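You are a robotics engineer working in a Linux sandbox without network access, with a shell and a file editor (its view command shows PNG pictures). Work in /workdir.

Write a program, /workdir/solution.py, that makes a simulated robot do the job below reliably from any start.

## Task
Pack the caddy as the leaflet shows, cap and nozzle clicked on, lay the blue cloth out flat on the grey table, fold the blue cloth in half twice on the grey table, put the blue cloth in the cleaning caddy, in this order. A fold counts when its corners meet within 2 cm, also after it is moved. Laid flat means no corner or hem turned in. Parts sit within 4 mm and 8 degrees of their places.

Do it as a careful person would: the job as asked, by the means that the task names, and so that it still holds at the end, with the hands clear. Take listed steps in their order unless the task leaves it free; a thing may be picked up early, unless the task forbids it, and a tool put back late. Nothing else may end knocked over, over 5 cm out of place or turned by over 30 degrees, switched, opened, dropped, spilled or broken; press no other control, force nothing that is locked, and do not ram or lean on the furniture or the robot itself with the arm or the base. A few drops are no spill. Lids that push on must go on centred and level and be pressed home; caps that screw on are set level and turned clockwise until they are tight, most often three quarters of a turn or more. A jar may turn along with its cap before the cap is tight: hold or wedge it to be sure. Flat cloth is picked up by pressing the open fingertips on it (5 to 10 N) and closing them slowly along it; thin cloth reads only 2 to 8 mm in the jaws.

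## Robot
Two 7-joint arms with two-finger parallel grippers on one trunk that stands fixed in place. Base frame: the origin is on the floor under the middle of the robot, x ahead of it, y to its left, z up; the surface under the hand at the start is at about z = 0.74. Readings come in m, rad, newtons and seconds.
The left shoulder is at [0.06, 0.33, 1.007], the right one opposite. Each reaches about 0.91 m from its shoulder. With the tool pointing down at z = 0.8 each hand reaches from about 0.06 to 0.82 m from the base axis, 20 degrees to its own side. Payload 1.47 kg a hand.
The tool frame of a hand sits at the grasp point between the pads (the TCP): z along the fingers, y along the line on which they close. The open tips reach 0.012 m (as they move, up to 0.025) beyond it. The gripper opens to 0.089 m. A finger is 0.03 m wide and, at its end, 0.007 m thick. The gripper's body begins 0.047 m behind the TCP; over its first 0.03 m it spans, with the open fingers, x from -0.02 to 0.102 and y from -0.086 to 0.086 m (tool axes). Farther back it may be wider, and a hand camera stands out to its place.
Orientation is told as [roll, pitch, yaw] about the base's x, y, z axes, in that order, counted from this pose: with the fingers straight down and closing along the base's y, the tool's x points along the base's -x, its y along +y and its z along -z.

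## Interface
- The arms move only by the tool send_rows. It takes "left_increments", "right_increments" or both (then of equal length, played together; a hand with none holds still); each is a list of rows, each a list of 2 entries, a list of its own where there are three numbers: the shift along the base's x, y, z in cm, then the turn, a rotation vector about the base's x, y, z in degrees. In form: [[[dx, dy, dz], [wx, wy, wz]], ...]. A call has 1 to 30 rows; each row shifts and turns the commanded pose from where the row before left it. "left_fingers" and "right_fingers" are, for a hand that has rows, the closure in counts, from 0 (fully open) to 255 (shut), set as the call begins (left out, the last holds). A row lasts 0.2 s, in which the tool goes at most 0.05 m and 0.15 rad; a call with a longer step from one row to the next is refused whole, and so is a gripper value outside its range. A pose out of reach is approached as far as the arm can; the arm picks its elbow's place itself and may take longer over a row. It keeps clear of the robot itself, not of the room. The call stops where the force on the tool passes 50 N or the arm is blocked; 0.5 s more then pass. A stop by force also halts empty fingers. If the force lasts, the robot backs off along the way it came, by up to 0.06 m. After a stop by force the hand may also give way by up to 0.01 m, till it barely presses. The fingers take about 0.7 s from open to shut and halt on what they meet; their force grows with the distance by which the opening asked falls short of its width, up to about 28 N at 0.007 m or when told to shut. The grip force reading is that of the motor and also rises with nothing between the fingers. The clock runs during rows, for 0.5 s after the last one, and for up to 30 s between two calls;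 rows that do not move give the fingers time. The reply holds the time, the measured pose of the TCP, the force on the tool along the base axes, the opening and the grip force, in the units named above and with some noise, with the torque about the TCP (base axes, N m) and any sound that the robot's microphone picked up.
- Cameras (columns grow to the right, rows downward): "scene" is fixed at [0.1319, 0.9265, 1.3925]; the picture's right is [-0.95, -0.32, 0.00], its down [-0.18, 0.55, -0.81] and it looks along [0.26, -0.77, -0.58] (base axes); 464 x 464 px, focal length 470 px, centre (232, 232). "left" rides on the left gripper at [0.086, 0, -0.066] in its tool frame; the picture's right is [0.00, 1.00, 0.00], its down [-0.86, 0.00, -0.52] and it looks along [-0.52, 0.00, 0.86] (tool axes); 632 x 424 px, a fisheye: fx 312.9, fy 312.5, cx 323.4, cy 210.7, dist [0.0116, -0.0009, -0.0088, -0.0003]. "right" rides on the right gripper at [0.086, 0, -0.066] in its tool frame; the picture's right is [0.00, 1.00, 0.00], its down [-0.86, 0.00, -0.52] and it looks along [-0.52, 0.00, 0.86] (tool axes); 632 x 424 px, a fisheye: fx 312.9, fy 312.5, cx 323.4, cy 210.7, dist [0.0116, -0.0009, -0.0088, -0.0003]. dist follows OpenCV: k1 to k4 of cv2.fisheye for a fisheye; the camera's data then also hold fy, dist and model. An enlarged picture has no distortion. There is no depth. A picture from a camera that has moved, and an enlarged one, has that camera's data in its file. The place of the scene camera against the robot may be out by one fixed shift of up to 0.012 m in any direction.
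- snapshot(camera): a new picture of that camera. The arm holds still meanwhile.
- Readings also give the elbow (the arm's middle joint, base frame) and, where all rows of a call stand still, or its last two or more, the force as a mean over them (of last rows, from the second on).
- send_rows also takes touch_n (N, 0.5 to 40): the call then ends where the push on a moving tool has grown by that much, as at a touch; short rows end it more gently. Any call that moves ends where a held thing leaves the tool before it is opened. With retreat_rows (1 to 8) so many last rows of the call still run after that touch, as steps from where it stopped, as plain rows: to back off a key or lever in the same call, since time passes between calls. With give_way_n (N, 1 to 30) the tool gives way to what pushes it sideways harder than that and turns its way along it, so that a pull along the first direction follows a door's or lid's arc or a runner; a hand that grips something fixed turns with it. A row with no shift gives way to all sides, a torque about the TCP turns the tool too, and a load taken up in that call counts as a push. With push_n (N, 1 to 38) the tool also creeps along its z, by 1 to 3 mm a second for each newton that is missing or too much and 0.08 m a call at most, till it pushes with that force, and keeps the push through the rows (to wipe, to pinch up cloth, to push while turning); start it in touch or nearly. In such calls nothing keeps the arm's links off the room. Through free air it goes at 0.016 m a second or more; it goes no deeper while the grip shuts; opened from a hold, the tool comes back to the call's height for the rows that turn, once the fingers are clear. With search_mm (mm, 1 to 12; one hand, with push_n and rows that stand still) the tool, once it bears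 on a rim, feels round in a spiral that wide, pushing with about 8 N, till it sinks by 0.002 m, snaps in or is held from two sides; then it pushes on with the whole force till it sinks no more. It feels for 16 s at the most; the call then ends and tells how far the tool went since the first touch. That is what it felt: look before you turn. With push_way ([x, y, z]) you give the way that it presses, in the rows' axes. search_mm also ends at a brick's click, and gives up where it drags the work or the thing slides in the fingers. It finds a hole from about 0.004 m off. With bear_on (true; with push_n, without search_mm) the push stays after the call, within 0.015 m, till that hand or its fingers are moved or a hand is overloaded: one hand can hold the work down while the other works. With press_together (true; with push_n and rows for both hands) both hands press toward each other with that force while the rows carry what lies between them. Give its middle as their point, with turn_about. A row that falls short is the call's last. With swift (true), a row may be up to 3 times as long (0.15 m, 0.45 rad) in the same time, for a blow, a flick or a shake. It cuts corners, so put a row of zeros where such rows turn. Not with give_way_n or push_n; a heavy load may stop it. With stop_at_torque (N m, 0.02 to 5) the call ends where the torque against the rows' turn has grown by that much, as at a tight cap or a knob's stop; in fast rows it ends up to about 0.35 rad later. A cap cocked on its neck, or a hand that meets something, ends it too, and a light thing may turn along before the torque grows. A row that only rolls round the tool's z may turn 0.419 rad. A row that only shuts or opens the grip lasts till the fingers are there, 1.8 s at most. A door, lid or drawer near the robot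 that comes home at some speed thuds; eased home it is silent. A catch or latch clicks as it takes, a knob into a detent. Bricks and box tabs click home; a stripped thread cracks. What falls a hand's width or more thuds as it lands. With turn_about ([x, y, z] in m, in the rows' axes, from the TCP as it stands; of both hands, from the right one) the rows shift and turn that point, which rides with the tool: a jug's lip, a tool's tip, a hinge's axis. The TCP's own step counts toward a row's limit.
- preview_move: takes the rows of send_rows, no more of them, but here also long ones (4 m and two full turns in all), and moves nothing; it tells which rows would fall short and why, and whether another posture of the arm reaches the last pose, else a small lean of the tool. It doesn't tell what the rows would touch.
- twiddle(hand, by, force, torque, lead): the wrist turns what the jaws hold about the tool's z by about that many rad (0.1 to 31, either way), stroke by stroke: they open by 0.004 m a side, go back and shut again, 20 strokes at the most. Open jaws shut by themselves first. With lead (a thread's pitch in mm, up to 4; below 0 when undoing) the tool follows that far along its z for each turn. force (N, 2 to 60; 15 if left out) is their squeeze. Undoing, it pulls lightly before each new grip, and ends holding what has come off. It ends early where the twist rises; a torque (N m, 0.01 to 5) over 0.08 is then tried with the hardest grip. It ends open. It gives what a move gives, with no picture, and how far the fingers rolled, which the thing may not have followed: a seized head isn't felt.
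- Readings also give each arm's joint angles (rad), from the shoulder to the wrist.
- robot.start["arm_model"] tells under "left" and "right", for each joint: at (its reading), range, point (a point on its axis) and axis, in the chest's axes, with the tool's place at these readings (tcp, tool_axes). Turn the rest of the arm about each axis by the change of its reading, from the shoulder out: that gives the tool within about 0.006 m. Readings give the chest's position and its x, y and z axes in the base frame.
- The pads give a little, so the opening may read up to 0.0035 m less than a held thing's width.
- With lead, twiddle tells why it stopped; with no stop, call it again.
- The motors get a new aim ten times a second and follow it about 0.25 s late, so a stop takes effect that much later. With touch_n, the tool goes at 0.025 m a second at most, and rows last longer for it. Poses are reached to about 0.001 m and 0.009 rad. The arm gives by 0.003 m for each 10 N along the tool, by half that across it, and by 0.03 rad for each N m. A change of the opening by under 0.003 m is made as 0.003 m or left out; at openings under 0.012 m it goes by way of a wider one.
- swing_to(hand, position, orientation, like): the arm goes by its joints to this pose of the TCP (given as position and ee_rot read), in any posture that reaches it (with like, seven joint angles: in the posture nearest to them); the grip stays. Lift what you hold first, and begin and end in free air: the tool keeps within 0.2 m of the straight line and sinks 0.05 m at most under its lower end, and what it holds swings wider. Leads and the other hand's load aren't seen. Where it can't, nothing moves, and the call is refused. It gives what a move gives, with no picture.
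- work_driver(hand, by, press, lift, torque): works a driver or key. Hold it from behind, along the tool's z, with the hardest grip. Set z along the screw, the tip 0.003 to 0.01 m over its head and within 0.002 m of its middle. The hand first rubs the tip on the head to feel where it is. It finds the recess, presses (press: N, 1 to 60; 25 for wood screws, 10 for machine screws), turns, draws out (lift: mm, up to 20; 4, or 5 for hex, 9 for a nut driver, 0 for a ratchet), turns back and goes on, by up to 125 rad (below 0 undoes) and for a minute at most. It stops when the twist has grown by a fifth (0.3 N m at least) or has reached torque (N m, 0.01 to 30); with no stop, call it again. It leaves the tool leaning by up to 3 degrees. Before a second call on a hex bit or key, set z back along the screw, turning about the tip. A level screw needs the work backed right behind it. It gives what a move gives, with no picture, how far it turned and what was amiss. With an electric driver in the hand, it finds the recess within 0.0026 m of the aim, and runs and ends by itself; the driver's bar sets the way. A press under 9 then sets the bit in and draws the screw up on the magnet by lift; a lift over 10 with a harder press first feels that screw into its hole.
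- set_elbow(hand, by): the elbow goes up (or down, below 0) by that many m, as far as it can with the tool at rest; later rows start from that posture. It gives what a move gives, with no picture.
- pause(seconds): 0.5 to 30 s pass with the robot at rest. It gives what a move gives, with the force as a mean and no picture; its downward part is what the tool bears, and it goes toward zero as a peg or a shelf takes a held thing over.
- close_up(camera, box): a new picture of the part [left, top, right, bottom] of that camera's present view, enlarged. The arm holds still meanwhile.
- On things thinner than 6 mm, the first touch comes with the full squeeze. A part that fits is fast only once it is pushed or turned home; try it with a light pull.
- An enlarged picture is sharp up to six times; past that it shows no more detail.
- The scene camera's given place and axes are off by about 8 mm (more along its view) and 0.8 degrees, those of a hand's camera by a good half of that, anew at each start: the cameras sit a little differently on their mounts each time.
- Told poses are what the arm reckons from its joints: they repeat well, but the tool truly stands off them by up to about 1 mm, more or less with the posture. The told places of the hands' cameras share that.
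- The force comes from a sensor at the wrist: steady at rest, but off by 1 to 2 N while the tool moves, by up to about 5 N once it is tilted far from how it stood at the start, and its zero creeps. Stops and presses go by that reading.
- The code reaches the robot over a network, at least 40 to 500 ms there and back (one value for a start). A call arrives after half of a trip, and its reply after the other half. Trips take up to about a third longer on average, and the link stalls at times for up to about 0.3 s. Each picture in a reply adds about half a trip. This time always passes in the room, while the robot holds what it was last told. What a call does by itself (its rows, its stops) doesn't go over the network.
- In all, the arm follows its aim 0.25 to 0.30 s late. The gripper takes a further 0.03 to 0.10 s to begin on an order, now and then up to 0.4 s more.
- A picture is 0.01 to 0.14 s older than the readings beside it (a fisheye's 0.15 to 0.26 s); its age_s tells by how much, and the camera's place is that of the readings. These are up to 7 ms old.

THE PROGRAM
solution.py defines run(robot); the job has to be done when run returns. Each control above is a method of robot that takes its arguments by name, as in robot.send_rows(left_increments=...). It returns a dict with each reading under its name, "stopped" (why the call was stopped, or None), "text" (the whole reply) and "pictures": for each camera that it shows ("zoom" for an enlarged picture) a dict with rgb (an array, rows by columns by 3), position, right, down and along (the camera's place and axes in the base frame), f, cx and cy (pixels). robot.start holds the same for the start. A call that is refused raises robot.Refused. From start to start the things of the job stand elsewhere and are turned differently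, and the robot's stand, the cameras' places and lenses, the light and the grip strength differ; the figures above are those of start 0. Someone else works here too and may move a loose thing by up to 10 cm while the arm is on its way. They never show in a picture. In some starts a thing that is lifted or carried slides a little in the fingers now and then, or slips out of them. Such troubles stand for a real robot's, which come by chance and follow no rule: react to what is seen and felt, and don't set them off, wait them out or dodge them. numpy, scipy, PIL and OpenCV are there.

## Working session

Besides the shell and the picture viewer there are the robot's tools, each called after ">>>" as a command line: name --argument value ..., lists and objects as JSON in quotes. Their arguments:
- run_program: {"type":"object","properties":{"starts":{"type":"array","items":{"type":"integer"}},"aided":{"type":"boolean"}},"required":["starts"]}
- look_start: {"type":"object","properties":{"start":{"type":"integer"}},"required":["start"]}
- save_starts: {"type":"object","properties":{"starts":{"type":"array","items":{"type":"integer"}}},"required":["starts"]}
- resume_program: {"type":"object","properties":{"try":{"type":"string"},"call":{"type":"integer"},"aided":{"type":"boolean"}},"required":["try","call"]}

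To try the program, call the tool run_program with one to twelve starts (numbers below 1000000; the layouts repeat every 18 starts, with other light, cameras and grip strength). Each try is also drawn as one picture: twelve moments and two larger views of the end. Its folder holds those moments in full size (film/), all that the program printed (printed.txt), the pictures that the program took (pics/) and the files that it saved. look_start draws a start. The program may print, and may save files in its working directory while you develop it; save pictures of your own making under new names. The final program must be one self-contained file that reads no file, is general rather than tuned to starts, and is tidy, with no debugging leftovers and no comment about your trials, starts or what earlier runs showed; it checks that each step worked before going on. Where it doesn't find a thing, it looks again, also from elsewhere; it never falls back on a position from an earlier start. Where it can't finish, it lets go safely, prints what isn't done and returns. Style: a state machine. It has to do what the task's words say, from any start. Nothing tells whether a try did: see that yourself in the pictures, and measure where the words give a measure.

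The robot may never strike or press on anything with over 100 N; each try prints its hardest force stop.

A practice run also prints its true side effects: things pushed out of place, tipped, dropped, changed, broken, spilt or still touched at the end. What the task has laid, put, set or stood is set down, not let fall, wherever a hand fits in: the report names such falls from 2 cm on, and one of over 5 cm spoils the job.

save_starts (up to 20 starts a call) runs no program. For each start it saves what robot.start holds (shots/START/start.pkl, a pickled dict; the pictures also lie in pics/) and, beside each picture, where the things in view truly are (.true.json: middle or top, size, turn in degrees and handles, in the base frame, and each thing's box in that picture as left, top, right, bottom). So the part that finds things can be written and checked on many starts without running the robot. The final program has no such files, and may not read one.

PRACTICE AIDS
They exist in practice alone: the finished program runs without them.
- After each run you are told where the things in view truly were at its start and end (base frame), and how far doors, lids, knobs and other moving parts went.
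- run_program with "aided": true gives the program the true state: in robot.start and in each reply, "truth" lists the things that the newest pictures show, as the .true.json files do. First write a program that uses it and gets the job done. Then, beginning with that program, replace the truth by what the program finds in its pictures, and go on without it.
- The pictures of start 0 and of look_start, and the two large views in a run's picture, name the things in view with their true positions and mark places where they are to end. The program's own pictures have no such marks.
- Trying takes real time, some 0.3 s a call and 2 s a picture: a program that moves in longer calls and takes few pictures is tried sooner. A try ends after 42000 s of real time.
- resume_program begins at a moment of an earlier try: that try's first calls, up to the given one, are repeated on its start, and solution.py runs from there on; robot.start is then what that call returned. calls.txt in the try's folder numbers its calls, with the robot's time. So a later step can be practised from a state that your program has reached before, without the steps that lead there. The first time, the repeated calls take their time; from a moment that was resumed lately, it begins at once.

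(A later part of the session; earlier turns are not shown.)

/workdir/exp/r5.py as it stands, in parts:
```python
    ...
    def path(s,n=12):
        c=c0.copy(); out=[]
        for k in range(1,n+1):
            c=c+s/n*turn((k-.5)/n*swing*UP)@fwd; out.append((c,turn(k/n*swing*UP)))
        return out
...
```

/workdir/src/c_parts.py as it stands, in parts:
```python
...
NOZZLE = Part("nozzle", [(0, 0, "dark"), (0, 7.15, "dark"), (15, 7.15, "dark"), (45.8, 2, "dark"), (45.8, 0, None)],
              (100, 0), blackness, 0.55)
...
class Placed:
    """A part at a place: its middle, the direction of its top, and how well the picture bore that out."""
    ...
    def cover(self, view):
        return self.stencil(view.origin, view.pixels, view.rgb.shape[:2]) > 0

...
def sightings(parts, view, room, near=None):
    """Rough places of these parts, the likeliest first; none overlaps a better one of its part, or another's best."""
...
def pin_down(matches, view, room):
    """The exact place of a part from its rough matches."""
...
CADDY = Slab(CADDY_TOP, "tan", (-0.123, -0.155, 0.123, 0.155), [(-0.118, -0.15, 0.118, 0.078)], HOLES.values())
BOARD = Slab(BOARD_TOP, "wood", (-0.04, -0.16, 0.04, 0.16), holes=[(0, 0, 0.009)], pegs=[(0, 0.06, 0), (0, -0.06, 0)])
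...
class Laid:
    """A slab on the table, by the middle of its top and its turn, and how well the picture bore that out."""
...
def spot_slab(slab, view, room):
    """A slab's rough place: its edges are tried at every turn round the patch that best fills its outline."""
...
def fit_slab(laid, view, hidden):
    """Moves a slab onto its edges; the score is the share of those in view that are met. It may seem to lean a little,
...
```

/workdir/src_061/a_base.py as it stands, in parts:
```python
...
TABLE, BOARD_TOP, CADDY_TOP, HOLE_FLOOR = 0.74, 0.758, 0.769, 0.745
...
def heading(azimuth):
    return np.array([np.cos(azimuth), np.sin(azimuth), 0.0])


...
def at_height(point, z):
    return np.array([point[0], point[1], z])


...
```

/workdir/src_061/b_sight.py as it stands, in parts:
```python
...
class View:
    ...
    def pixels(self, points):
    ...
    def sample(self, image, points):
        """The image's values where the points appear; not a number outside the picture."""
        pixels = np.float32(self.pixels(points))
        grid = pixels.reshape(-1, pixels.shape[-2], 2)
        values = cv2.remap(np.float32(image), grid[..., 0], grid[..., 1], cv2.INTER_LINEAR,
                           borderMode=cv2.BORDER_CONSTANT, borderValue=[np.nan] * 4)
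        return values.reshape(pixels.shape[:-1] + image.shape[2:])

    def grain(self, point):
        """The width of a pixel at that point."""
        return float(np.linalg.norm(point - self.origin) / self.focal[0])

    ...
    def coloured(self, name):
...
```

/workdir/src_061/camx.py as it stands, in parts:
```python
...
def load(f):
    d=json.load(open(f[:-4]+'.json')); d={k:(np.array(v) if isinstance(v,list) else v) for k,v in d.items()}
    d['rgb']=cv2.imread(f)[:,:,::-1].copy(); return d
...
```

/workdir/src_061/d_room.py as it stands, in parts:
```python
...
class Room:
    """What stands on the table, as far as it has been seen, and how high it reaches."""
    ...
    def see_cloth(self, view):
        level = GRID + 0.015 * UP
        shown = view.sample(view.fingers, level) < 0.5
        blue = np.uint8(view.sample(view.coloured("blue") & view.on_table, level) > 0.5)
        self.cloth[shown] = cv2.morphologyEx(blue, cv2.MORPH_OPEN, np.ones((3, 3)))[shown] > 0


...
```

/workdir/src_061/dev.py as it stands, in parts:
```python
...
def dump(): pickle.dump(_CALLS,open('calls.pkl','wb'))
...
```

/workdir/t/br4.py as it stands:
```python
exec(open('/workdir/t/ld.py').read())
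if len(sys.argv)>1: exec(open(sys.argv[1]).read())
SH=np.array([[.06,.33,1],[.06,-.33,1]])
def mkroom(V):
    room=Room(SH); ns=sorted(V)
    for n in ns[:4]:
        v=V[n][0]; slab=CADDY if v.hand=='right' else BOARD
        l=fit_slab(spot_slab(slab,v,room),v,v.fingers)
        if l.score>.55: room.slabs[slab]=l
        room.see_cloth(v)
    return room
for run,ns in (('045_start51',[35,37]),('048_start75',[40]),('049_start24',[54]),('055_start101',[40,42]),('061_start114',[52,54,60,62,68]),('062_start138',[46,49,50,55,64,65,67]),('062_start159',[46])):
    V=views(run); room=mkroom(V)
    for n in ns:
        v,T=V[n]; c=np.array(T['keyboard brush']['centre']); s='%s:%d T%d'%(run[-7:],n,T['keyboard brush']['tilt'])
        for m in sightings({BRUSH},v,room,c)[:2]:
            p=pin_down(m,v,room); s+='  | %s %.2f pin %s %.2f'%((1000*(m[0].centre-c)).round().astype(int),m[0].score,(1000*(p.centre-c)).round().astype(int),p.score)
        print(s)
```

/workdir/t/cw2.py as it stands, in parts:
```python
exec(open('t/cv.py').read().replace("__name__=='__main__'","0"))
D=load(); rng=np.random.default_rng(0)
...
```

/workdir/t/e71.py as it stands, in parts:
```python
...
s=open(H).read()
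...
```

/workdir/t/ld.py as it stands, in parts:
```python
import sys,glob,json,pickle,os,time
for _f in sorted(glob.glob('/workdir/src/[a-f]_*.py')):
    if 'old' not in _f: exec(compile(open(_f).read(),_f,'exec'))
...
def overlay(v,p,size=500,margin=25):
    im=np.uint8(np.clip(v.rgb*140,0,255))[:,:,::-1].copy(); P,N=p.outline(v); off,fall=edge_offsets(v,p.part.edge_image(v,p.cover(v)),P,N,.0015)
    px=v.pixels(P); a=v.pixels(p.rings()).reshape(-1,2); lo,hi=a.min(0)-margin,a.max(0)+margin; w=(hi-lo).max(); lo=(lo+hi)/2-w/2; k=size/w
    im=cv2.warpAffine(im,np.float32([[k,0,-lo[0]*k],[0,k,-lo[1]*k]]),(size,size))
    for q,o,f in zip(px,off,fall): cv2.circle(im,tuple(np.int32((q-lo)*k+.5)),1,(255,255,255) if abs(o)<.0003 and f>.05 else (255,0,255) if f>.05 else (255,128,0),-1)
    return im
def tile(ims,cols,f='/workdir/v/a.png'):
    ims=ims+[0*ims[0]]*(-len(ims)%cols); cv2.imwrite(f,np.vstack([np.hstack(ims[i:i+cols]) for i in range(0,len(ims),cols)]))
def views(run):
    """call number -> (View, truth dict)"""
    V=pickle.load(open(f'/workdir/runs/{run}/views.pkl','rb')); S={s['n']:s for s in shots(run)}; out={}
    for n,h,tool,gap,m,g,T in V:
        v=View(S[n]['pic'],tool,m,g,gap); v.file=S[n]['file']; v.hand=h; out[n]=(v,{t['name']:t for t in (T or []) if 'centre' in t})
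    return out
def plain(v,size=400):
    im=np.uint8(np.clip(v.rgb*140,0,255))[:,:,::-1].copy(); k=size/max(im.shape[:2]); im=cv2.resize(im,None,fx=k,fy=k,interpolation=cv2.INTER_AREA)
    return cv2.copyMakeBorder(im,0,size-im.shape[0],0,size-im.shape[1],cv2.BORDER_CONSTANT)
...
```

View /workdir/v/a.png

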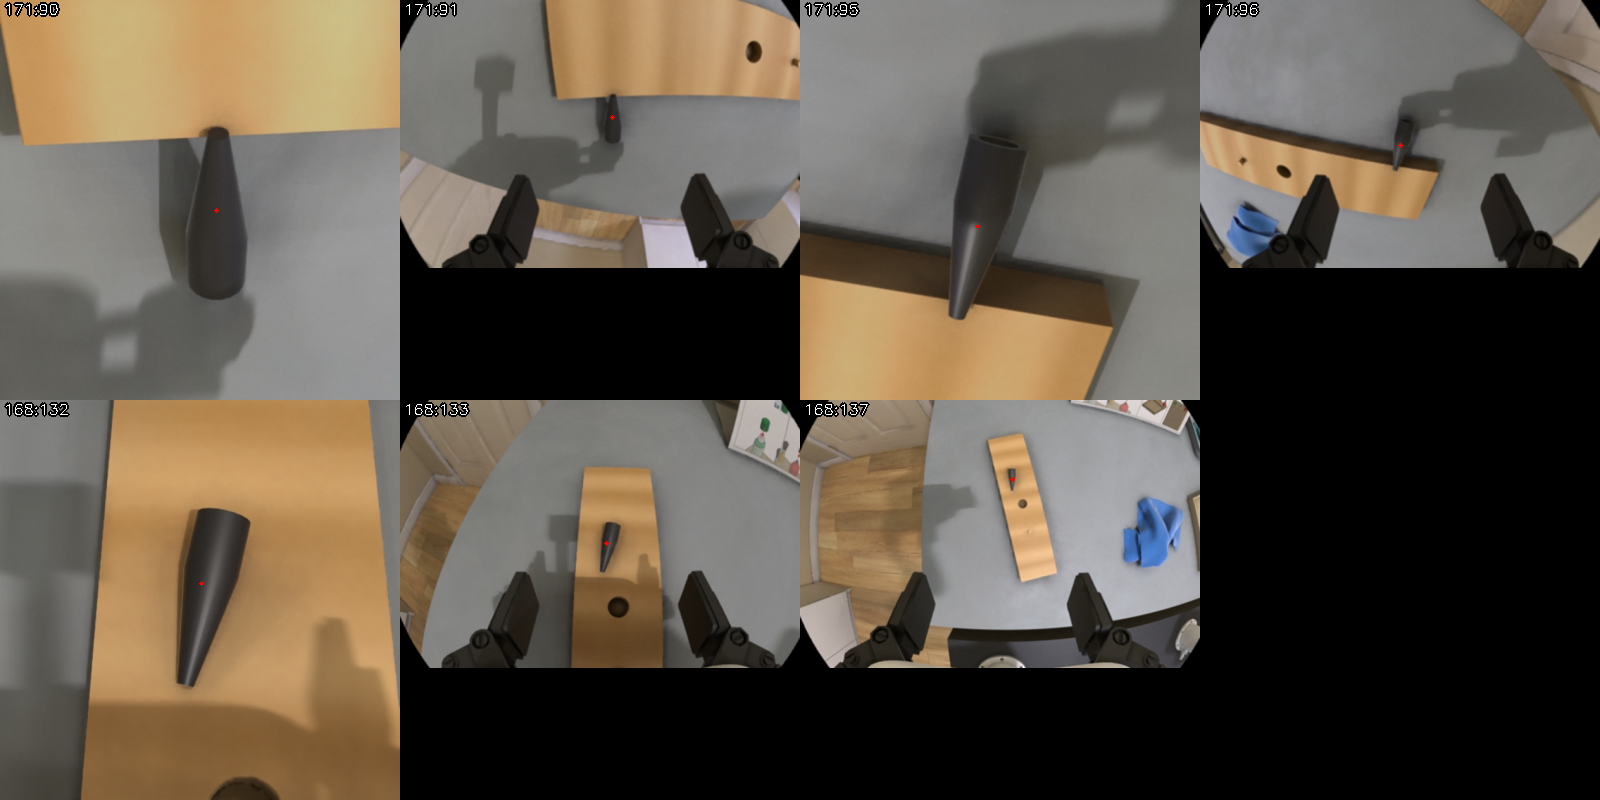

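```bash
cd /workdir; cat > t/np5.py <<'EOF'
exec(open('/workdir/t/br4.py').read().split('for run,ns in')[0])
V=views('063_start168'); room=mkroom(V); ims=[]
for n in (132,133,137,139,141):
    v,T=V[n]; c=np.array(T['blower nozzle']['centre'])
    S=sightings({NOZZLE},v,room,c); print(n,len(S),'on_table',v.sample(v.on_table,c[None]),'dark share',v.coloured('dark')[Placed(NOZZLE,c,heading(3.1)).cover(v)].mean())
    for m in S[:2]:
        p=pin_down(m,v,room); print('  rough',(1000*(m[0].centre-c)).round(),'%.2f'%m[0].score,'pin',(1000*(p.centre-c)).round(),'%.2f'%p.score,'t%d'%np.degrees(p.tilt)); ims.append(overlay(v,p,400))
    if n<134:
        im=plain(v,400); d=cv2.resize(np.uint8(v.coloured('dark'))*255,None,fx=400/max(v.size),fy=400/max(v.size)); im[:d.shape[0],:d.shape[1],2]|=d; ims.append(im)
tile(ims,4)
EOF
python3 t/np5.py; sed -n 1,120p src/b_sight.py
```

```text
132 2 on_table [1.] dark share 0.5818914562063406
  rough [-5. -2. -0.] 0.61 pin [-5. -2. -0.] 0.52 t99
  rough [-59.  22.  -1.] 0.46 pin [-73.  21. -18.] 0.26 t99
133 1 on_table [1.] dark share 0.5562619198982836
  rough [-4. -2. -0.] 0.57 pin [-5. -2. -0.] 0.50 t99
137 1 on_table [1.] dark share 0.3083832335329341
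  rough [ 7.  2. 17.] 0.40 pin [10.  1. 17.] 0.53 t0
139 1 on_table [1.] dark share 0.46060606060606063
  rough [-3. -1. -0.] 0.46 pin [-0.  0. -0.] 0.82 t100
141 0 on_table [1.] dark share 0.2814569536423841


# ---------------------------------------------------------------- the cameras

class View:
    """A picture with the geometry of the camera that took it; the grey table reads 1 in each colour."""

    def __init__(self, picture, tool=None, mount=np.zeros(6), grey=np.ones(3), gap=FULL_GAP):
        self.rgb = cv2.GaussianBlur(np.float32(picture["rgb"]), (0, 0), 0.7) / np.float32(grey)
        self.origin = np.array(picture["position"], float)
        self.axes = np.array([picture["right"], picture["down"], picture["along"]], float)
        self.centre = np.array([picture["cx"], picture["cy"]], float)
        self.focal = np.array([picture["f"], picture.get("fy", picture["f"])], float)
        self.fisheye = np.array(picture["dist"], float) if picture.get("model") == "fisheye" else None
        self.size = np.array(self.rgb.shape[1::-1])
        self.tool, self.gap = tool, gap
        if tool is not None:
            self.origin = self.origin + tool[1] @ mount[:3]
            self.axes = self.axes @ turn(tool[1] @ mount[3:]).T

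    def bend(self, theta):
        return theta * np.polyval(np.r_[self.fisheye[::-1], 1.0], theta ** 2)

    def pixels(self, points):
        q = (np.asarray(points, float) - self.origin) @ self.axes.T
        if self.fisheye is None:
            flat = q[..., :2] / np.maximum(q[..., 2:], 1e-3)
        else:
            radius = np.maximum(np.linalg.norm(q[..., :2], axis=-1, keepdims=True), 1e-9)
            flat = q[..., :2] / radius * self.bend(np.minimum(np.arctan2(radius, q[..., 2:]), 1.45))
        return self.centre + self.focal * flat

    def rays(self, pixels):
        flat = (np.asarray(pixels, float) - self.centre) / self.focal
        if self.fisheye is not None:
            radius = np.maximum(np.linalg.norm(flat, axis=-1, keepdims=True), 1e-9)
            theta = radius.copy()
            for _ in range(4):
                theta += radius - self.bend(theta)
            flat = flat / radius * np.tan(np.minimum(theta, 1.5))
        return unit(np.concatenate([flat, np.ones_like(flat[..., :1])], axis=-1) @ self.axes)

    def on_level(self, pixels, z):
        rays = self.rays(pixels)
        return self.origin + rays * ((z - self.origin[2]) / np.minimum(rays[..., 2:], -1e-3))

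    def sample(self, image, points):
        """The image's values where the points appear; not a number outside the picture."""
        pixels = np.float32(self.pixels(points))
        grid = pixels.reshape(-1, pixels.shape[-2], 2)
        values = cv2.remap(np.float32(image), grid[..., 0], grid[..., 1], cv2.INTER_LINEAR,
                           borderMode=cv2.BORDER_CONSTANT, borderValue=[np.nan] * 4)
        return values.reshape(pixels.shape[:-1] + image.shape[2:])

    def grain(self, point):
        """The width of a pixel at that point."""
        return float(np.linalg.norm(point - self.origin) / self.focal[0])

    @cached_property
    def hsv(self):
        return cv2.cvtColor(self.rgb, cv2.COLOR_RGB2HSV)

    def coloured(self, name):
        hue, saturation, value = cv2.split(self.hsv)
        metre = self.focal[0] / max(self.origin[2] - 0.8, 0.08)
        if name == "dark":
            around = cv2.morphologyEx(value, cv2.MORPH_CLOSE, np.ones((int(0.035 * metre),) * 2))
            limit = 0.52 * np.minimum(around, 1.15 * np.median(value[self.on_table | (value > 0.5)]))
            return (value < limit) & (saturation * value < 0.09) & self.on_table
        if name == "white":
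            around = cv2.morphologyEx(value, cv2.MORPH_OPEN, np.ones((int(0.04 * metre),) * 2))
            warm = (hue > 15) & (hue < 65) & (saturation > 0.08) & (value > 0.6)
            return (saturation < 0.24) & (warm | (value > 1.2 * np.maximum(around, 0.85)))
        (low, high), (pale, strong) = COLOURS[name]
        return ((hue - low) % 360 < high - low) & (saturation > pale) & (saturation < strong) & (value > 0.15)

    @cached_property
    def on_table(self):
        """Where the picture looks at the part of the table that the job is done on."""
        coarse = np.dstack(np.meshgrid(*(np.arange(1.5, length, 4) for length in self.size)))
        x, y, _ = cv2.split(cv2.resize(np.float32(self.on_level(coarse, TABLE)), tuple(self.size)))
        return (x > NEAR_EDGE + 0.002) & (x < FAR_EDGE) & (np.abs(y) < 0.72)

    @cached_property
    def fingers(self):
        """Where the hand's own fingers and body stand in the picture."""
        mask = np.zeros(self.rgb.shape[:2], np.uint8)
        if self.tool is None:
            return mask > 0
        tip, inner = tip_length(self.gap), self.gap / 2
        boxes = [((inner, inner + 0.009), (tip - 0.042, tip)), ((inner, inner + 0.036), (tip - 0.075, tip - 0.04))]
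        for side, (ys, zs) in product((-1, 1), boxes):
            corners = np.array(list(product((-0.016, 0.016), side * np.array(ys), zs)))
            pixels = self.pixels(self.tool[0] + corners @ self.tool[1].T)
            cv2.fillConvexPoly(mask, cv2.convexHull(np.int32(np.clip(pixels, -5000, 5000))), 1)
        return mask > 0


COLOURS = {"green": ((105, 158), (0.17, 1.1)), "red": ((-12, 14), (0.5, 1.1)), "blue": ((203, 235), (0.3, 1.1)),
           "tan": ((27, 46), (0.2, 0.44)), "wood": ((22, 64), (0.3, 0.75)), "yellow": ((37, 52), (0.72, 1.1))}


def table_grey(view):
    """The colour that the bare table has in a picture taken from above it."""
    rgb = view.rgb[40:260, 120:-120].reshape(-1, 3)
    plain = rgb[(rgb.min(1) > 0.74 * rgb.max(1)) & (rgb.max(1) > 60)]
    chroma = plain / plain.sum(1, keepdims=True)
    off = np.linalg.norm(chroma - np.median(chroma, 0), axis=1)
    return np.median(plain[off <= np.median(off)], 0)


def across_view(view, points, tangents, outward):
    """Normals of edges as the camera sees them, to the side of outward."""
    normals = unit(np.cross(tangents, points - view.origin))
    return normals * np.sign((normals * outward).sum(-1, keepdims=True))


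def edge_offsets(view, image, points, normals, reach):
    """How far along each normal the image falls most steeply, and by how much over three pixels."""
    grain = view.grain(points.mean(0))
```

View /workdir/v/a.png

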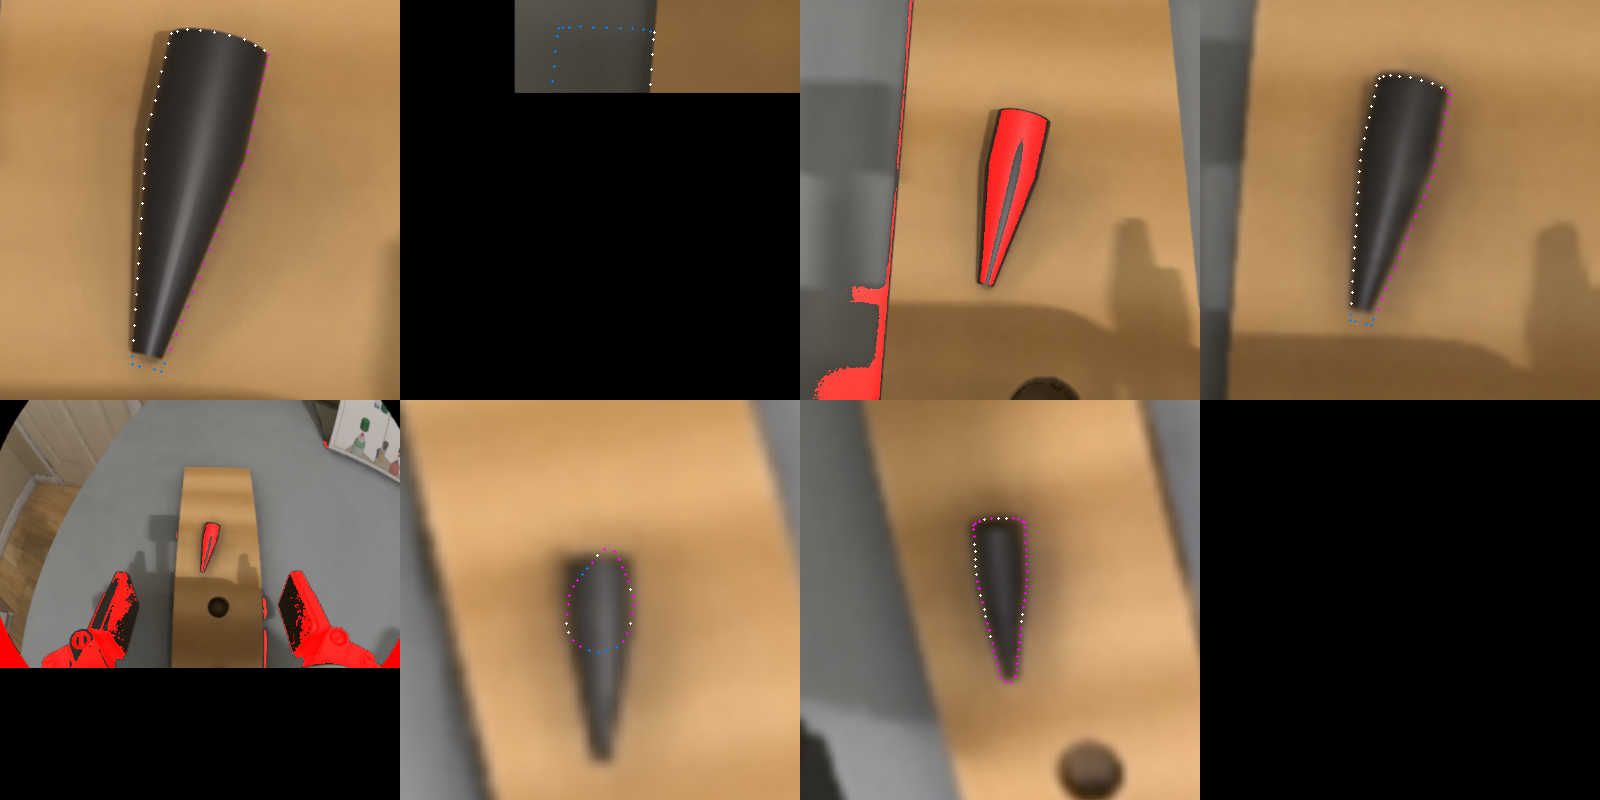

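```bash
cd /workdir; grep -h calib runs/063_start168/log.txt; grep -E "see (spray|blower|cap|brush|nozzle)|held nominal" runs/063_start168/log.txt | cut -c1-170 | head -20; ls t/*.py | tr '\n' ' '; cat t/np2.py 2>/dev/null | head -30
```

```text
      calib left [ 3.7  1.9 -2.1] [-0.27 -0.12 -0.28] [125.2575 127.5313 111.7765]
      calib right [-0.7 -3.1  0.1] [-0.2   0.16  0.01] [143.9728 140.4855 125.6811]
      see spray s0.88 [0.5773 0.3432 0.8115] t0.0 ERR[-0.7 -0.8  0.5] T0
      see spray s0.70 [0.4987 0.0983 0.7936] t0.4 ERR[-1.3  1.3  0.6] T0
      held nominal spray s1.00 [ 0.5769 -0.5182  0.9063] t0.2 ERR[ 0.9 -0.2  0.3] T0 | fit spray s0.83 [ 0.5747 -0.5174  0.9008] t0.4 ERR[-1.3  0.6 -5.2] T0 d_tool [-2.2 
      see brush s1.00 [0.482  0.2865 0.802 ] t0.0 ERR[-1.  -1.5 -0. ] T0
      held nominal brush s1.00 [ 0.4679 -0.5752  0.8976] t0.6 ERR[-1.1 -0.2  1.6] T1 | fit brush s0.00 [ 0.4679 -0.5752  0.8976] t0.6 ERR[-1.1 -0.2  1.6] T1 d_tool [0. 0.
      see blower s0.95 [0.6331 0.2234 0.766 ] t82.7 ERR[0.1 0.4 0. ] T83
      see blower s0.82 [0.5523 0.1425 0.7612] t83.2 ERR[-1.7 -0.5 -4.8] T83
      held nominal blower s1.00 [ 0.4212 -0.6268  0.8634] t0.3 ERR[ 0.2  2.2 -1.6] T0 | fit blower s0.13 [ 0.4212 -0.6274  0.8634] t0.3 ERR[ 0.2  1.6 -1.6] T0 d_tool [-0.
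      see cap s0.42 [0.3533 0.3188 0.755 ] t0.0 ERR[ 1.3 -9.2  1. ] T90
      see cap s1.00 [0.3522 0.3282 0.7538] t90.0 ERR[ 0.2  0.2 -0.2] T90
      see cap s0.92 [0.353  0.3271 0.7538] t90.0 ERR[ 1.  -0.9 -0.2] T90
      see cap s0.78 [0.2999 0.1194 0.7509] t90.0 ERR[-1.1 -0.6 -3.1] T90
      held nominal cap s1.00 [ 0.5812 -0.4502  0.9007] t0.3 ERR[-0.8 -0.2 -2.3] T1 | fit cap s0.69 [ 0.5814 -0.4498  0.8994] t0.2 ERR[-0.6  0.2 -3.6] T1 d_tool [-1.4 -0.2
      see nozzle s0.98 [0.532  0.3106 0.764 ] t100.0 ERR[-1.   0.6 -0. ] T100
      see nozzle s0.84 [0.5326 0.3101 0.7639] t100.0 ERR[-0.4  0.1 -0.1] T100
      see nozzle s0.74 [0.4958 0.1142 0.7459] t100.0 ERR[-4.2 -0.8 -0.1] T100
t/b44.py t/bo.py t/br2.py t/br3.py t/br4.py t/br5.py t/br6.py t/br7.py t/bru.py t/cal1.py t/cd.py t/cf.py t/col.py t/cs.py t/cv.py t/cw.py t/cw2.py t/cx.py t/dry.py t/e1.py t/e2.py t/e31.py t/e32.py t/e33.py t/e34.py t/e35.py t/e36.py t/e37.py t/e43.py t/e44.py t/e45.py t/e46.py t/e58.py t/e59.py t/e70.py t/e71.py t/e72.py t/ear.py t/ed.py t/f1.py t/fin1.py t/fin2.py t/free.py t/h1.py t/h2.py t/h3.py t/h4.py t/h5.py t/h6.py t/h7.py t/h8.py t/h9.py t/hd1.py t/hg.py t/hq.py t/hx.py t/hy.py t/hz.py t/j7.py t/jq.py t/k1.py t/k2.py t/k3.py t/k4.py t/k5.py t/k6.py t/k7.py t/lay.py t/ld.py t/mkroom.py t/mock.py t/mv.py t/np1.py t/np2.py t/np3.py t/np4.py t/np5.py t/nz.py t/nz2.py t/nz3.py t/nz4.py t/o1.py t/o2.py t/o3.py t/o4.py t/ov.py t/pl.py t/pl2.py t/pl3.py t/prof.py t/pv.py t/q1.py t/q2.py t/q3.py t/q4.py t/q5.py t/q6.py t/q7.py t/q8.py t/q9.py t/sf.py t/sim.py t/sl.py t/sl2.py t/so.py t/sp.py t/sp1.py t/sp2.py t/sq.py t/st1.py t/st2.py t/st3.py t/sv.py t/tl.py t/tp.py t/tr.py t/tt.py t/u1.py t/u2.py t/u3.py t/u4.py t/u5.py t/u6.py t/vs.py t/vw.py t/x.py exec(open('/workdir/t/ld.py').read())
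V=views('059_start138')
SH=np.array([[.06,.33,1],[.06,-.33,1]])
room=Room(SH)
v=V[101][0]; room.slabs[BOARD]=fit_slab(spot_slab(BOARD,v,room),v,False); room.see_cloth(v)
T=np.array(V[101][1]['blower nozzle']['centre']); print(T)
ims=[]
for n in (101,106,112):
    for m in sightings({NOZZLE},V[n][0],room):
        print(n,[(np.round(p.score,2),p.centre.round(4).tolist(),int(np.degrees(azimuth_of(p.axis)))) for p in m[:3]])
exp=sightings({NOZZLE},V[101][0],room)[0][0]
for n in (103,104,109,110,114):
    v=V[n][0]
    leads=sightings({NOZZLE},v,room,exp.centre)
    print(n,len(leads))
    for m in leads[:3]+[by_edges(exp,v,room)]:
        if not m: print('  none'); continue
        p=pin_down(m,v,room); print('  ',[(np.round(q.score,2),q.centre.round(4).tolist(),int(np.degrees(azimuth_of(q.axis)))) for q in m[:2]],'->',round(p.score,2),p.centre,int(np.degrees(azimuth_of(p.axis))))
    im=plain(v,420); d=cv2.resize(np.uint8(v.coloured('dark'))*255,None,fx=420/max(v.rgb.shape[:2]),fy=420/max(v.rgb.shape[:2]))
    dd=np.zeros_like(im); dd[:d.shape[0],:d.shape[1]]=d[...,None]; ims+=[dd]
tile(ims,5)
```

```bash
cd /workdir; sed -n 120,260p src/b_sight.py
```

```text
    grain = view.grain(points.mean(0))
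    count = int(np.clip(2 * reach / grain, 8, 60))
    steps = np.linspace(-reach, reach, count + 1)
    probes = points[:, None] + steps[:, None] * normals[:, None]
    half = max(1.5 * grain, reach / count) * normals[:, None]
    fall = np.nan_to_num(view.sample(image, probes - half) - view.sample(image, probes + half))
    best = (fall * (1 - 0.4 * (steps / reach) ** 2)).argmax(1)
    rows, inner = np.arange(len(points)), np.clip(best, 1, count - 1)
    before, peak, after = fall[rows, inner - 1], fall[rows, inner], fall[rows, inner + 1]
    fine = np.clip((before - after) / np.minimum(2 * (before - 2 * peak + after), -1e-6), -1, 1)
    return steps[inner] + fine * (steps[1] - steps[0]), np.where(best == inner, peak, 0.0)


def edge_equations(view, image, points, normals, pivot, reach, contrast=0.06):
    """Linear equations for the shift and turn that take a model's edges onto the picture's."""
    offsets, fall = edge_offsets(view, image, points, normals, reach)
    rays = unit(points + offsets[:, None] * normals - view.origin)
    planes = unit(normals - (normals * rays).sum(1, keepdims=True) * rays)
    rows = np.c_[planes, np.cross(points - pivot, planes)]
    return rows, ((view.origin - points) * planes).sum(1), np.clip(fall / contrast - 1, 0, 1)


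def robust_solution(rows, misses, trust, scale, prior_rows, prior_misses):
    """Least squares that sets far misses aside; the priors are in units of their own spread."""
    step = np.zeros(rows.shape[1])
    for width in (4, 2, 1, 1, 1):
        weights = trust / (1 + ((misses - rows @ step) / (width * scale)) ** 2) ** 2 / (3 * scale) ** 2
        step = np.linalg.solve(rows.T @ (weights[:, None] * rows) + prior_rows.T @ prior_rows,
                               rows.T @ (weights * misses) + prior_rows.T @ prior_misses)
    return step, float((trust * (np.abs(misses - rows @ step) < 2 * scale)).mean())


def finger_edges():
    """Points on the open fingers' outline in the tool frame, with the edges' directions and outsides."""
    edges = [((15, 51.7, -3), (15, 51.7, 8), (0, 1, 0)), ((15, 52.8, -26), (15, 52.8, -8), (0, 1, 0)),
             ((15, 47, 11.1), (15, 50.2, 11.1), (0, 0, 1)), ((-11, 44.35, 11.7), (9, 44.35, 11.7), (0, 0, 1)),
             ((-15.1, 44.35, -18), (-15.1, 44.35, 7), (-1, 0, 0))]
    rows = np.concatenate([np.c_[np.linspace(a, b, 10) / 1000, [np.subtract(b, a)] * 10, [n] * 10]
                           for a, b, n in edges])
    return np.split(np.r_[rows, rows * np.tile([1, -1, 1], 3)], 3, axis=1)


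def rough_mount(view):
    """The camera's shift on its mount, from where the dark fingers stand in a whole picture."""
    p, R = view.tool
    points, tangents, outward = (a[::2] @ R.T for a in finger_edges())
    band = 0.0012 * across_view(view, p + points, tangents, outward)
    light = np.minimum(view.rgb.max(2), 0.6)
    shifts = np.array(list(product(np.arange(-0.018, 0.0181, 0.0015), repeat=3)))
    places = p + points - (shifts @ R.T)[:, None]
    contrast = np.nan_to_num(view.sample(light, places + band) - view.sample(light, places - band))
    return np.r_[shifts[np.minimum(contrast, 0.25).sum(1).argmax()], np.zeros(3)]


def fine_mount(pictures, tool, mount, grey):
    """The camera's shift and turn on its mount, from enlarged pictures of the open fingers."""
    p, R = tool
    points, tangents, outward = (a @ R.T for a in finger_edges())
    spread, blur = np.r_[[0.02] * 3, [0.007] * 3, 0.0001], 0.0
    for reach in (0.003, 0.002, 0.001, 0.0006, 0.0005):
        parts = []
        for picture in pictures:
            view = View(picture, tool, mount, grey)
            normals = across_view(view, p + points, tangents, outward)
            parts.append(edge_equations(view, -view.rgb.max(2), p + points, normals, view.origin, reach))
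        rows, misses, trust = (np.concatenate(column) for column in zip(*parts))
        rows = np.c_[-rows[:, :3] @ R, -rows[:, 3:] @ R, np.ones(len(rows))]
        step, _ = robust_solution(rows, misses - blur, trust, reach / 8, np.diag(1 / spread),
                                  -np.r_[mount, blur] / spread)
        mount, blur = mount + step[:6], blur + step[6]
    return mount


def table_shift(first, second):
    """How far the table seems to have shifted between two views from one point, and how alike they are then."""
    steps = 0.001 * np.arange(-200, 201)
    grid = at_height(first.origin, TABLE) + np.dstack([*np.meshgrid(steps, steps), np.zeros((401, 401))])
    details = []
    for view in (first, second):
        light = np.log(view.rgb.sum(2) + 0.1)
        detail = np.clip(light - cv2.GaussianBlur(light, (0, 0), 2.5), -0.04, 0.04)
        detail[cv2.dilate(np.uint8(view.fingers), np.ones((25, 25))) > 0] = 0
        details.append(np.nan_to_num(view.sample(detail, grid)))
    scores = cv2.matchTemplate(details[1], details[0][16:-16, 16:-16], cv2.TM_CCOEFF_NORMED)
    _, likeness, _, place = cv2.minMaxLoc(cv2.resize(scores, None, fx=10, fy=10, interpolation=cv2.INTER_CUBIC))
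    return 0.001 * ((np.array(place) + 0.5) / 10 - 16.5), likeness


def mount_swing(first, second):
    """What the fingers can't show of the mount: a turn about the TCP, from two views down that face different ways."""
    shift, likeness = table_shift(first, second)
    if likeness < 0.3 or np.linalg.norm(shift) > 0.012:
        return np.zeros(6)
    below = at_height(first.origin, TABLE)
    effects = [np.cross(R.T, below - p).T[:2] for p, R in (first.tool, second.tool)]
    swing = np.linalg.lstsq(effects[0] - effects[1], shift, rcond=0.1)[0]
    return np.r_[np.cross(swing, (first.origin - first.tool[0]) @ first.tool[1]), swing]


class Cameras:
    """The two hand cameras, with what has been learnt about how they sit and what colour they give."""

    def __init__(self, body):
        self.body, self.mounts, self.greys, self.lenses = body, {}, {}, {}

    def calibrate(self, hand):
        """Needs open fingers and the camera looking down on the table; gives a whole view from there."""
        picture, (p, R) = self.picture(hand), self.body.pose(hand)
        grey = self.greys[hand] = table_grey(View(picture))
        mount = rough_mount(View(picture, (p, R), grey=grey))
        self.lenses[hand] = View(picture, (p, R), mount, grey)
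        enlarged = [self.picture(hand, finger, 0.004) for finger in np.split(p + finger_edges()[0] @ R.T, 2)]
        self.mounts[hand] = fine_mount(enlarged, (p, R), mount, grey)
        first, quarter = View(picture, (p, R), self.mounts[hand], grey), turn(-SIDE[hand] * np.pi / 2 * UP)
        self.body.move(hand, first.origin + quarter @ (p - first.origin), quarter @ R)
        self.body.still([hand], 2)
        self.mounts[hand] += mount_swing(first, self.look(hand))
        self.lenses[hand] = View(picture, (p, R), self.mounts[hand], grey)
        return self.lenses[hand]

    def picture(self, hand, points=None, margin=0.0):
        """The whole picture, or an enlarged one of those points with a margin round them."""
        if points is not None:
            lens, (p, R) = self.lenses[hand], self.body.pose(hand)
            points = lens.tool[0] + (np.reshape(points, (-1, 3)) - p) @ R @ lens.tool[1].T
            pixels = np.clip(lens.pixels(points), 0, lens.size)
            half = max(np.ptp(pixels, axis=0).max() / 2 + margin / lens.grain(points.mean(0)), 45)
            if half < lens.size[1] / 2:
                middle = np.clip((pixels.min(0) + pixels.max(0)) / 2, half, lens.size - half)
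                box = [int(edge) for edge in np.r_[middle - half, middle - half] + [0, 0, int(2 * half), int(2 * half)]]
                return self.body.call("close_up", camera=hand, box=box)["pictures"]["zoom"]
        return self.body.call("snapshot", camera=hand)["pictures"][hand]

    def look(self, hand, points=None, margin=0.02):
        return View(self.picture(hand, points, margin), self.body.pose(hand), self.mounts[hand], self.greys[hand],
                    self.body.gap(hand))
```

```bash
cd /workdir; for f in runs/06[123]*/log.txt; do echo -n "$(basename $(dirname $f)) "; grep -h "held nominal" $f | grep -E "nominal (spray|cap|nozzle)" | sed -E 's/.*fit (spray|cap|nozzle) (s[0-9.]+) .*ERR(\[[^]]*\]).*/\1 \2 \3/' | tr -s ' ' | cut -c1-40| head -4 | tr '\n' ';'; echo; done | cut -c1-170
```

```text
061_start113 spray s0.54 [-0.2 0.5 1.1];cap s0.57 [ 0.1 0. -0.4];nozzle s0.24 [ 1. 0.7 -0.5];
061_start114 spray s0.77 [ 0.4 -1.2 -0.6];
061_start117 spray s0.61 [ 0.8 -0.2 -0.2];cap s0.36 [-0.5 -0.6 0.1];nozzle s0.24 [-1. -0.7 -0.2];
061_start131 spray s0.45 [ 2.3 4.1 -2.4];cap s0.54 [ 0.3 0.8 -0.5];nozzle s0.19 [-0.8 -0.1 0.7];
061_start135 spray s0.68 [ 0.5 0.2 -0.7];cap s0.62 [-0. -1. -0.5];nozzle s0.30 [ 0.7 -0. 0.5];
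061_start136 spray s0.85 [-0.3 0.8 0.3];cap s0.73 [-0.5 -1.7 -1.6];nozzle s0.19 [1.1 0.2 0.3];
061_start138 spray s0.74 [ 0.1 -0.7 -2.1];cap s0.66 [-0.6 -0.4 -0.7];nozzle s0.23 [ 0.1 1.6 -0.7];
061_start139 spray s0.65 [-0.4 -1. 2.4];cap s0.77 [-0.4 0.3 -0.6];cap s0.80 [ 0.2 -0.5 -0.9];nozzle s0.11 [ 0.6 -0.2 2.5];
061_start141 spray s0.61 [-0.1 0.3 -0.7];spray s0.81 [-0. 0.5 -1.4];cap s0.59 [-0.3 -1.5 -0.4];nozzle s0.09 [-0.7 1.2 1. ];
061_start40 spray s0.71 [ 1.1 0.2 -1. ];cap s0.66 [-0.3 -1.2 -0.7];nozzle s0.13 [1.5 4. 2.6];nozzle s0.20 [ 1.5 4.9 -0.1];
061_start51 spray s0.42 [2.2 0.5 2.6];cap s0.62 [-0.3 -0.7 -2.3];nozzle s0.09 [-0.4 -1.5 2.2];
061_start69 spray s0.16 [ 1.7 -1.7 -0.1];cap s0.73 [ 0.3 -0.3 -0.9];nozzle s0.11 [-2.1 -2.1 2. ];
062_start114 spray s0.78 [ 0.9 -0.9 0.9];cap s0.09 [ 0.3 -6.5 -1.9];cap s0.52 [-0.7 -2.5 0.3];
062_start122 spray s0.49 [ 0.7 -0.3 -0.4];cap s0.46 [ 0.4 -1.3 0.4];nozzle s0.07 [-0.1 0.5 1.3];
062_start138 spray s0.69 [1.6 2.9 2.3];
062_start140 spray s0.65 [ 0.4 0.6 -1.1];cap s0.65 [-0.3 -0.8 -1.3];nozzle s0.59 [-1.3 1. 0.4];
062_start145 spray s0.64 [ 0.3 0. -0. ];cap s0.76 [-0.3 0. 0.3];nozzle s0.13 [-0.5 1.3 2.8];
062_start147 spray s0.53 [-1. -0.8 -0.2];cap s0.97 [ 0. 0.1 -0.6];nozzle s0.14 [ 0.3 -0.2 -0.1];
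062_start149 spray s0.81 [-0.1 0.2 -1.7];cap s0.27 [0.1 0.5 0.4];nozzle s0.17 [0.5 0.8 0.3];
062_start152 spray s0.44 [ 1.7 -0.9 0. ];cap s0.50 [ 0.7 0.3 -0.4];nozzle s0.20 [ 0.3 0.3 -0.8];
062_start154 spray s0.03 [1.3 4.5 1.3];cap s0.56 [ 0. -0.6 0. ];nozzle s0.22 [ 0.7 -0.2 -0.4];
062_start156 spray s0.60 [-0.2 -1.2 -0.7];cap s0.91 [-0. -0.5 -1.4];nozzle s0.17 [-0.6 0.3 -0.3];
062_start159 spray s0.75 [ 1.8 1.2 -0.9];cap s0.71 [ 0.5 -0.3 -0.9];nozzle s0.19 [ 0.7 1.1 -0.8];
062_start40 spray s0.19 [ 1.6 0.1 11. ];cap s0.47 [ 0.3 0.4 -0.5];nozzle s0.03 [-0.2 0.2 2.2];
063_start160 spray s1.00 [ 0.5 -0.3 -0.8];cap s0.84 [-0.3 -0.5 -3.7];cap s0.87 [-0.2 0.3 -3.6];nozzle s0.14 [ 0. -0.4 1.9];
063_start161 spray s0.82 [ 0.6 -0.3 -0.1];cap s0.97 [-0.1 -0.3 -3.2];nozzle s0.21 [ 0.2 0.2 -0.6];
063_start162 spray s0.78 [-0. 0.5 -2.1];cap s0.94 [ 0.3 -0.7 -0.9];cap s1.00 [ 0.3 0.5 -1.7];nozzle s0.09 [-0.5 0.3 1.1];
063_start163 spray s0.85 [-0.4 -0.5 -2.2];cap s0.99 [-0.9 0.4 -1.4];nozzle s0.09 [0. 0.2 0.6];
063_start164 spray s0.88 [ 0.1 -0.3 -1.4];cap s0.91 [-0.3 -0.7 -0.8];nozzle s0.24 [0.8 0. 1.4];
063_start165 spray s0.82 [-0.9 0.9 -4. ];cap s1.00 [-0.4 -0. -1.3];nozzle s0.24 [ 0.3 -0.5 -1.1];
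063_start166 spray s0.73 [-1.9 0.6 -2.2];cap s0.59 [ 0.2 -7.8 3.9];cap s0.52 [-2. -7.4 3.7];
063_start167 spray s0.79 [-0.4 -0.7 -1.5];cap s0.90 [ 0.6 0.6 -3.7];cap s0.90 [ 0.3 0.6 -1.8];nozzle s0.16 [-0.1 0.1 0.8];
063_start168 spray s0.83 [-1.3 0.6 -5.2];cap s0.69 [-0.6 0.2 -3.6];
063_start169 spray s0.99 [ 0.5 0. -2. ];cap s0.94 [-0.2 0.4 -2.9];nozzle s0.22 [ 0. 1.3 -0.6];
063_start170 spray s0.84 [ 0.3 0.4 -0.7];cap s0.70 [-0.2 1.3 -2.9];nozzle s0.23 [ 0.4 0.1 -0.2];
063_start171 spray s0.89 [-1.8 0.3 -1.6];cap s0.78 [ 0.3 0.3 -0.8];
```

```bash
cd /workdir; ls shots | wc -l; python3 - <<'EOF'
import glob,json,collections,pickle
S=collections.defaultdict(set)
for f in glob.glob('shots/*/start.pkl'):
    st=int(f.split('/')[1])
    for g in glob.glob(f'shots/{st}/**/*.true.json',recursive=True):
        T=json.load(open(g)); T=T if isinstance(T,list) else T.get('things',[])
        for t in T:
            if t['name'] in('screen spray','air blower','spray cap','blower nozzle','keyboard brush') and 'tilt' in t: S[t['name'],t['tilt'],round(t['centre'][2],3)].add(st%18)
for k in sorted(S): print(k,sorted(S[k]))
EOF
grep -n "tilt\|axis\[2\]" src/e_plan.py | head
```

```text
24
('air blower', 0, 0.805) [0, 1, 3, 7, 13, 14, 15]
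('air blower', 83, 0.766) [2, 4, 5, 6, 8, 9, 10, 11, 12, 16, 17]
('blower nozzle', 72, 0.754) [9]
('blower nozzle', 100, 0.746) [1, 3, 4, 5, 10, 12, 14]
('blower nozzle', 100, 0.764) [0, 2, 6, 7, 8, 11, 13, 15, 16, 17]
('keyboard brush', 0, 0.802) [0, 1, 2, 3, 4, 5, 6, 7, 8, 9, 10, 11, 12, 13, 14, 15, 16, 17]
('screen spray', 0, 0.811) [2, 3, 4, 6, 7, 8, 9, 15, 16]
('screen spray', 90, 0.758) [0, 5, 10, 11, 14, 17]
('screen spray', 90, 0.759) [1, 12, 13]
('spray cap', 0, 0.773) [0, 1, 3, 5, 7, 12, 13, 16, 17]
('spray cap', 90, 0.754) [4, 6, 9, 11, 14, 15]
('spray cap', 180, 0.755) [2, 8, 10]
28:        first = unit(np.cross(axis, UP if abs(axis[2]) < 0.95 else heading(0)))
148:        tilts = [tilt for tilt in self.part.tilts if tilt < 3 and (tilt > 1 or self.part.radius > 0.013)]
149:        axes = [np.cos(tilt) * UP + np.sin(tilt) * heading(azimuth)
150:                for tilt in tilts for azimuth in (np.arange(12) * np.pi / 6 if tilt else (0.0,))]
```

```bash
cd /workdir; cp -r src src_063; cat > t/nr.py <<'EOF'
import sys,os
src=sys.argv[1]
exec(open('/workdir/t/ld.py').read().replace('/workdir/src/','/workdir/%s/'%src))
SH=np.array([[.06,.33,1],[.06,-.33,1]])
from multiprocessing import Pool
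def one(run):
    try: V=views(run)
    except Exception as e: return []
    room=Room(SH); out=[]
    for n in sorted(V)[:4]:
        v=V[n][0]; slab=CADDY if v.hand=='right' else BOARD
        l=fit_slab(spot_slab(slab,v,room),v,v.fingers)
        if l.score>.55: room.slabs[slab]=l
        room.see_cloth(v)
    for n,(v,T) in V.items():
        t=T.get('blower nozzle')
        if not t or v.fisheye is not None or t['centre'][2]>.77 or v.gap<.08: continue
        c=np.array(t['centre']); u=v.pixels(c)/v.size
        if np.abs(u-.5).max()>.25 or np.linalg.norm(c-v.origin)>.25 or v.grain(c)*v.size[0]>.13: continue
        b=T.get('wooden board') or next((x for k,x in T.items() if 'board' in k and 'key' not in k),None)
        if b: room.slabs[BOARD]=Laid(BOARD,at_height(b['centre'],BOARD_TOP),np.radians(b['yaw'])+YO)
        P=[(pin_down(m,v,room),m[0].score) for m in sightings({NOZZLE},v,room,c)[:3]]
        p,_=max(P,key=lambda x:x[0].score+1.5*x[1]-2.5*min(np.linalg.norm(x[0].centre-c),.1),default=(None,0))
        out.append((run,n,t['tilt'],None if p is None else (round(p.score,2),(1000*(p.centre-c)).round().tolist(),int(np.degrees(p.tilt)))))
    return out
YO=0
if __name__=='__main__':
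    runs=sorted(os.path.basename(os.path.dirname(f)) for f in glob.glob('/workdir/runs/0[456]*/views.pkl') if os.path.isdir(os.path.dirname(f)+'/pics'))
    R=sum(Pool(os.cpu_count()).map(one,runs),[]); pickle.dump(R,open('/tmp/nr_%s.pkl'%src,'wb'))
    bad=[r for r in R if r[3] is None or r[3][0]<=.55 or np.linalg.norm(r[3][1])>4 or abs(r[3][2]-r[2])>8]
    print(len(R),'views',len(bad),'bad'); [print(*r) for r in bad]
EOF
python3 - <<'EOF'
exec(open('/workdir/t/br4.py').read().split('for run,ns in')[0])
V=views('063_start171'); room=mkroom(V); print([(k,x.get('yaw'),x['centre']) for k,x in V[90][1].items()]); print(np.degrees(room.slabs[BOARD].yaw))
EOF
nproc
```

```text
[('cleaning caddy', 75.0, [0.486, -0.422, 0.755]), ('screen spray', 28.0, [0.35, -0.475, 0.798]), ('keyboard brush', -88.0, [0.372, -0.393, 0.802]), ('air blower', 51.0, [0.394, -0.31, 0.792]), ('spray cap', -78.0, [0.35, -0.475, 0.843]), ('blower nozzle', 178.0, [0.553, 0.427, 0.754]), ('blue cloth', None, [0.418, 0.067, 0.762]), ('parts board', -73.0, [0.457, 0.334, 0.753]), ('blue plug', 0.0, [0.482, -0.829, 0.746]), ('cardboard file low inner wall', None, [0.59, 0.466, 0.391])]
107.36161100845621
2
```

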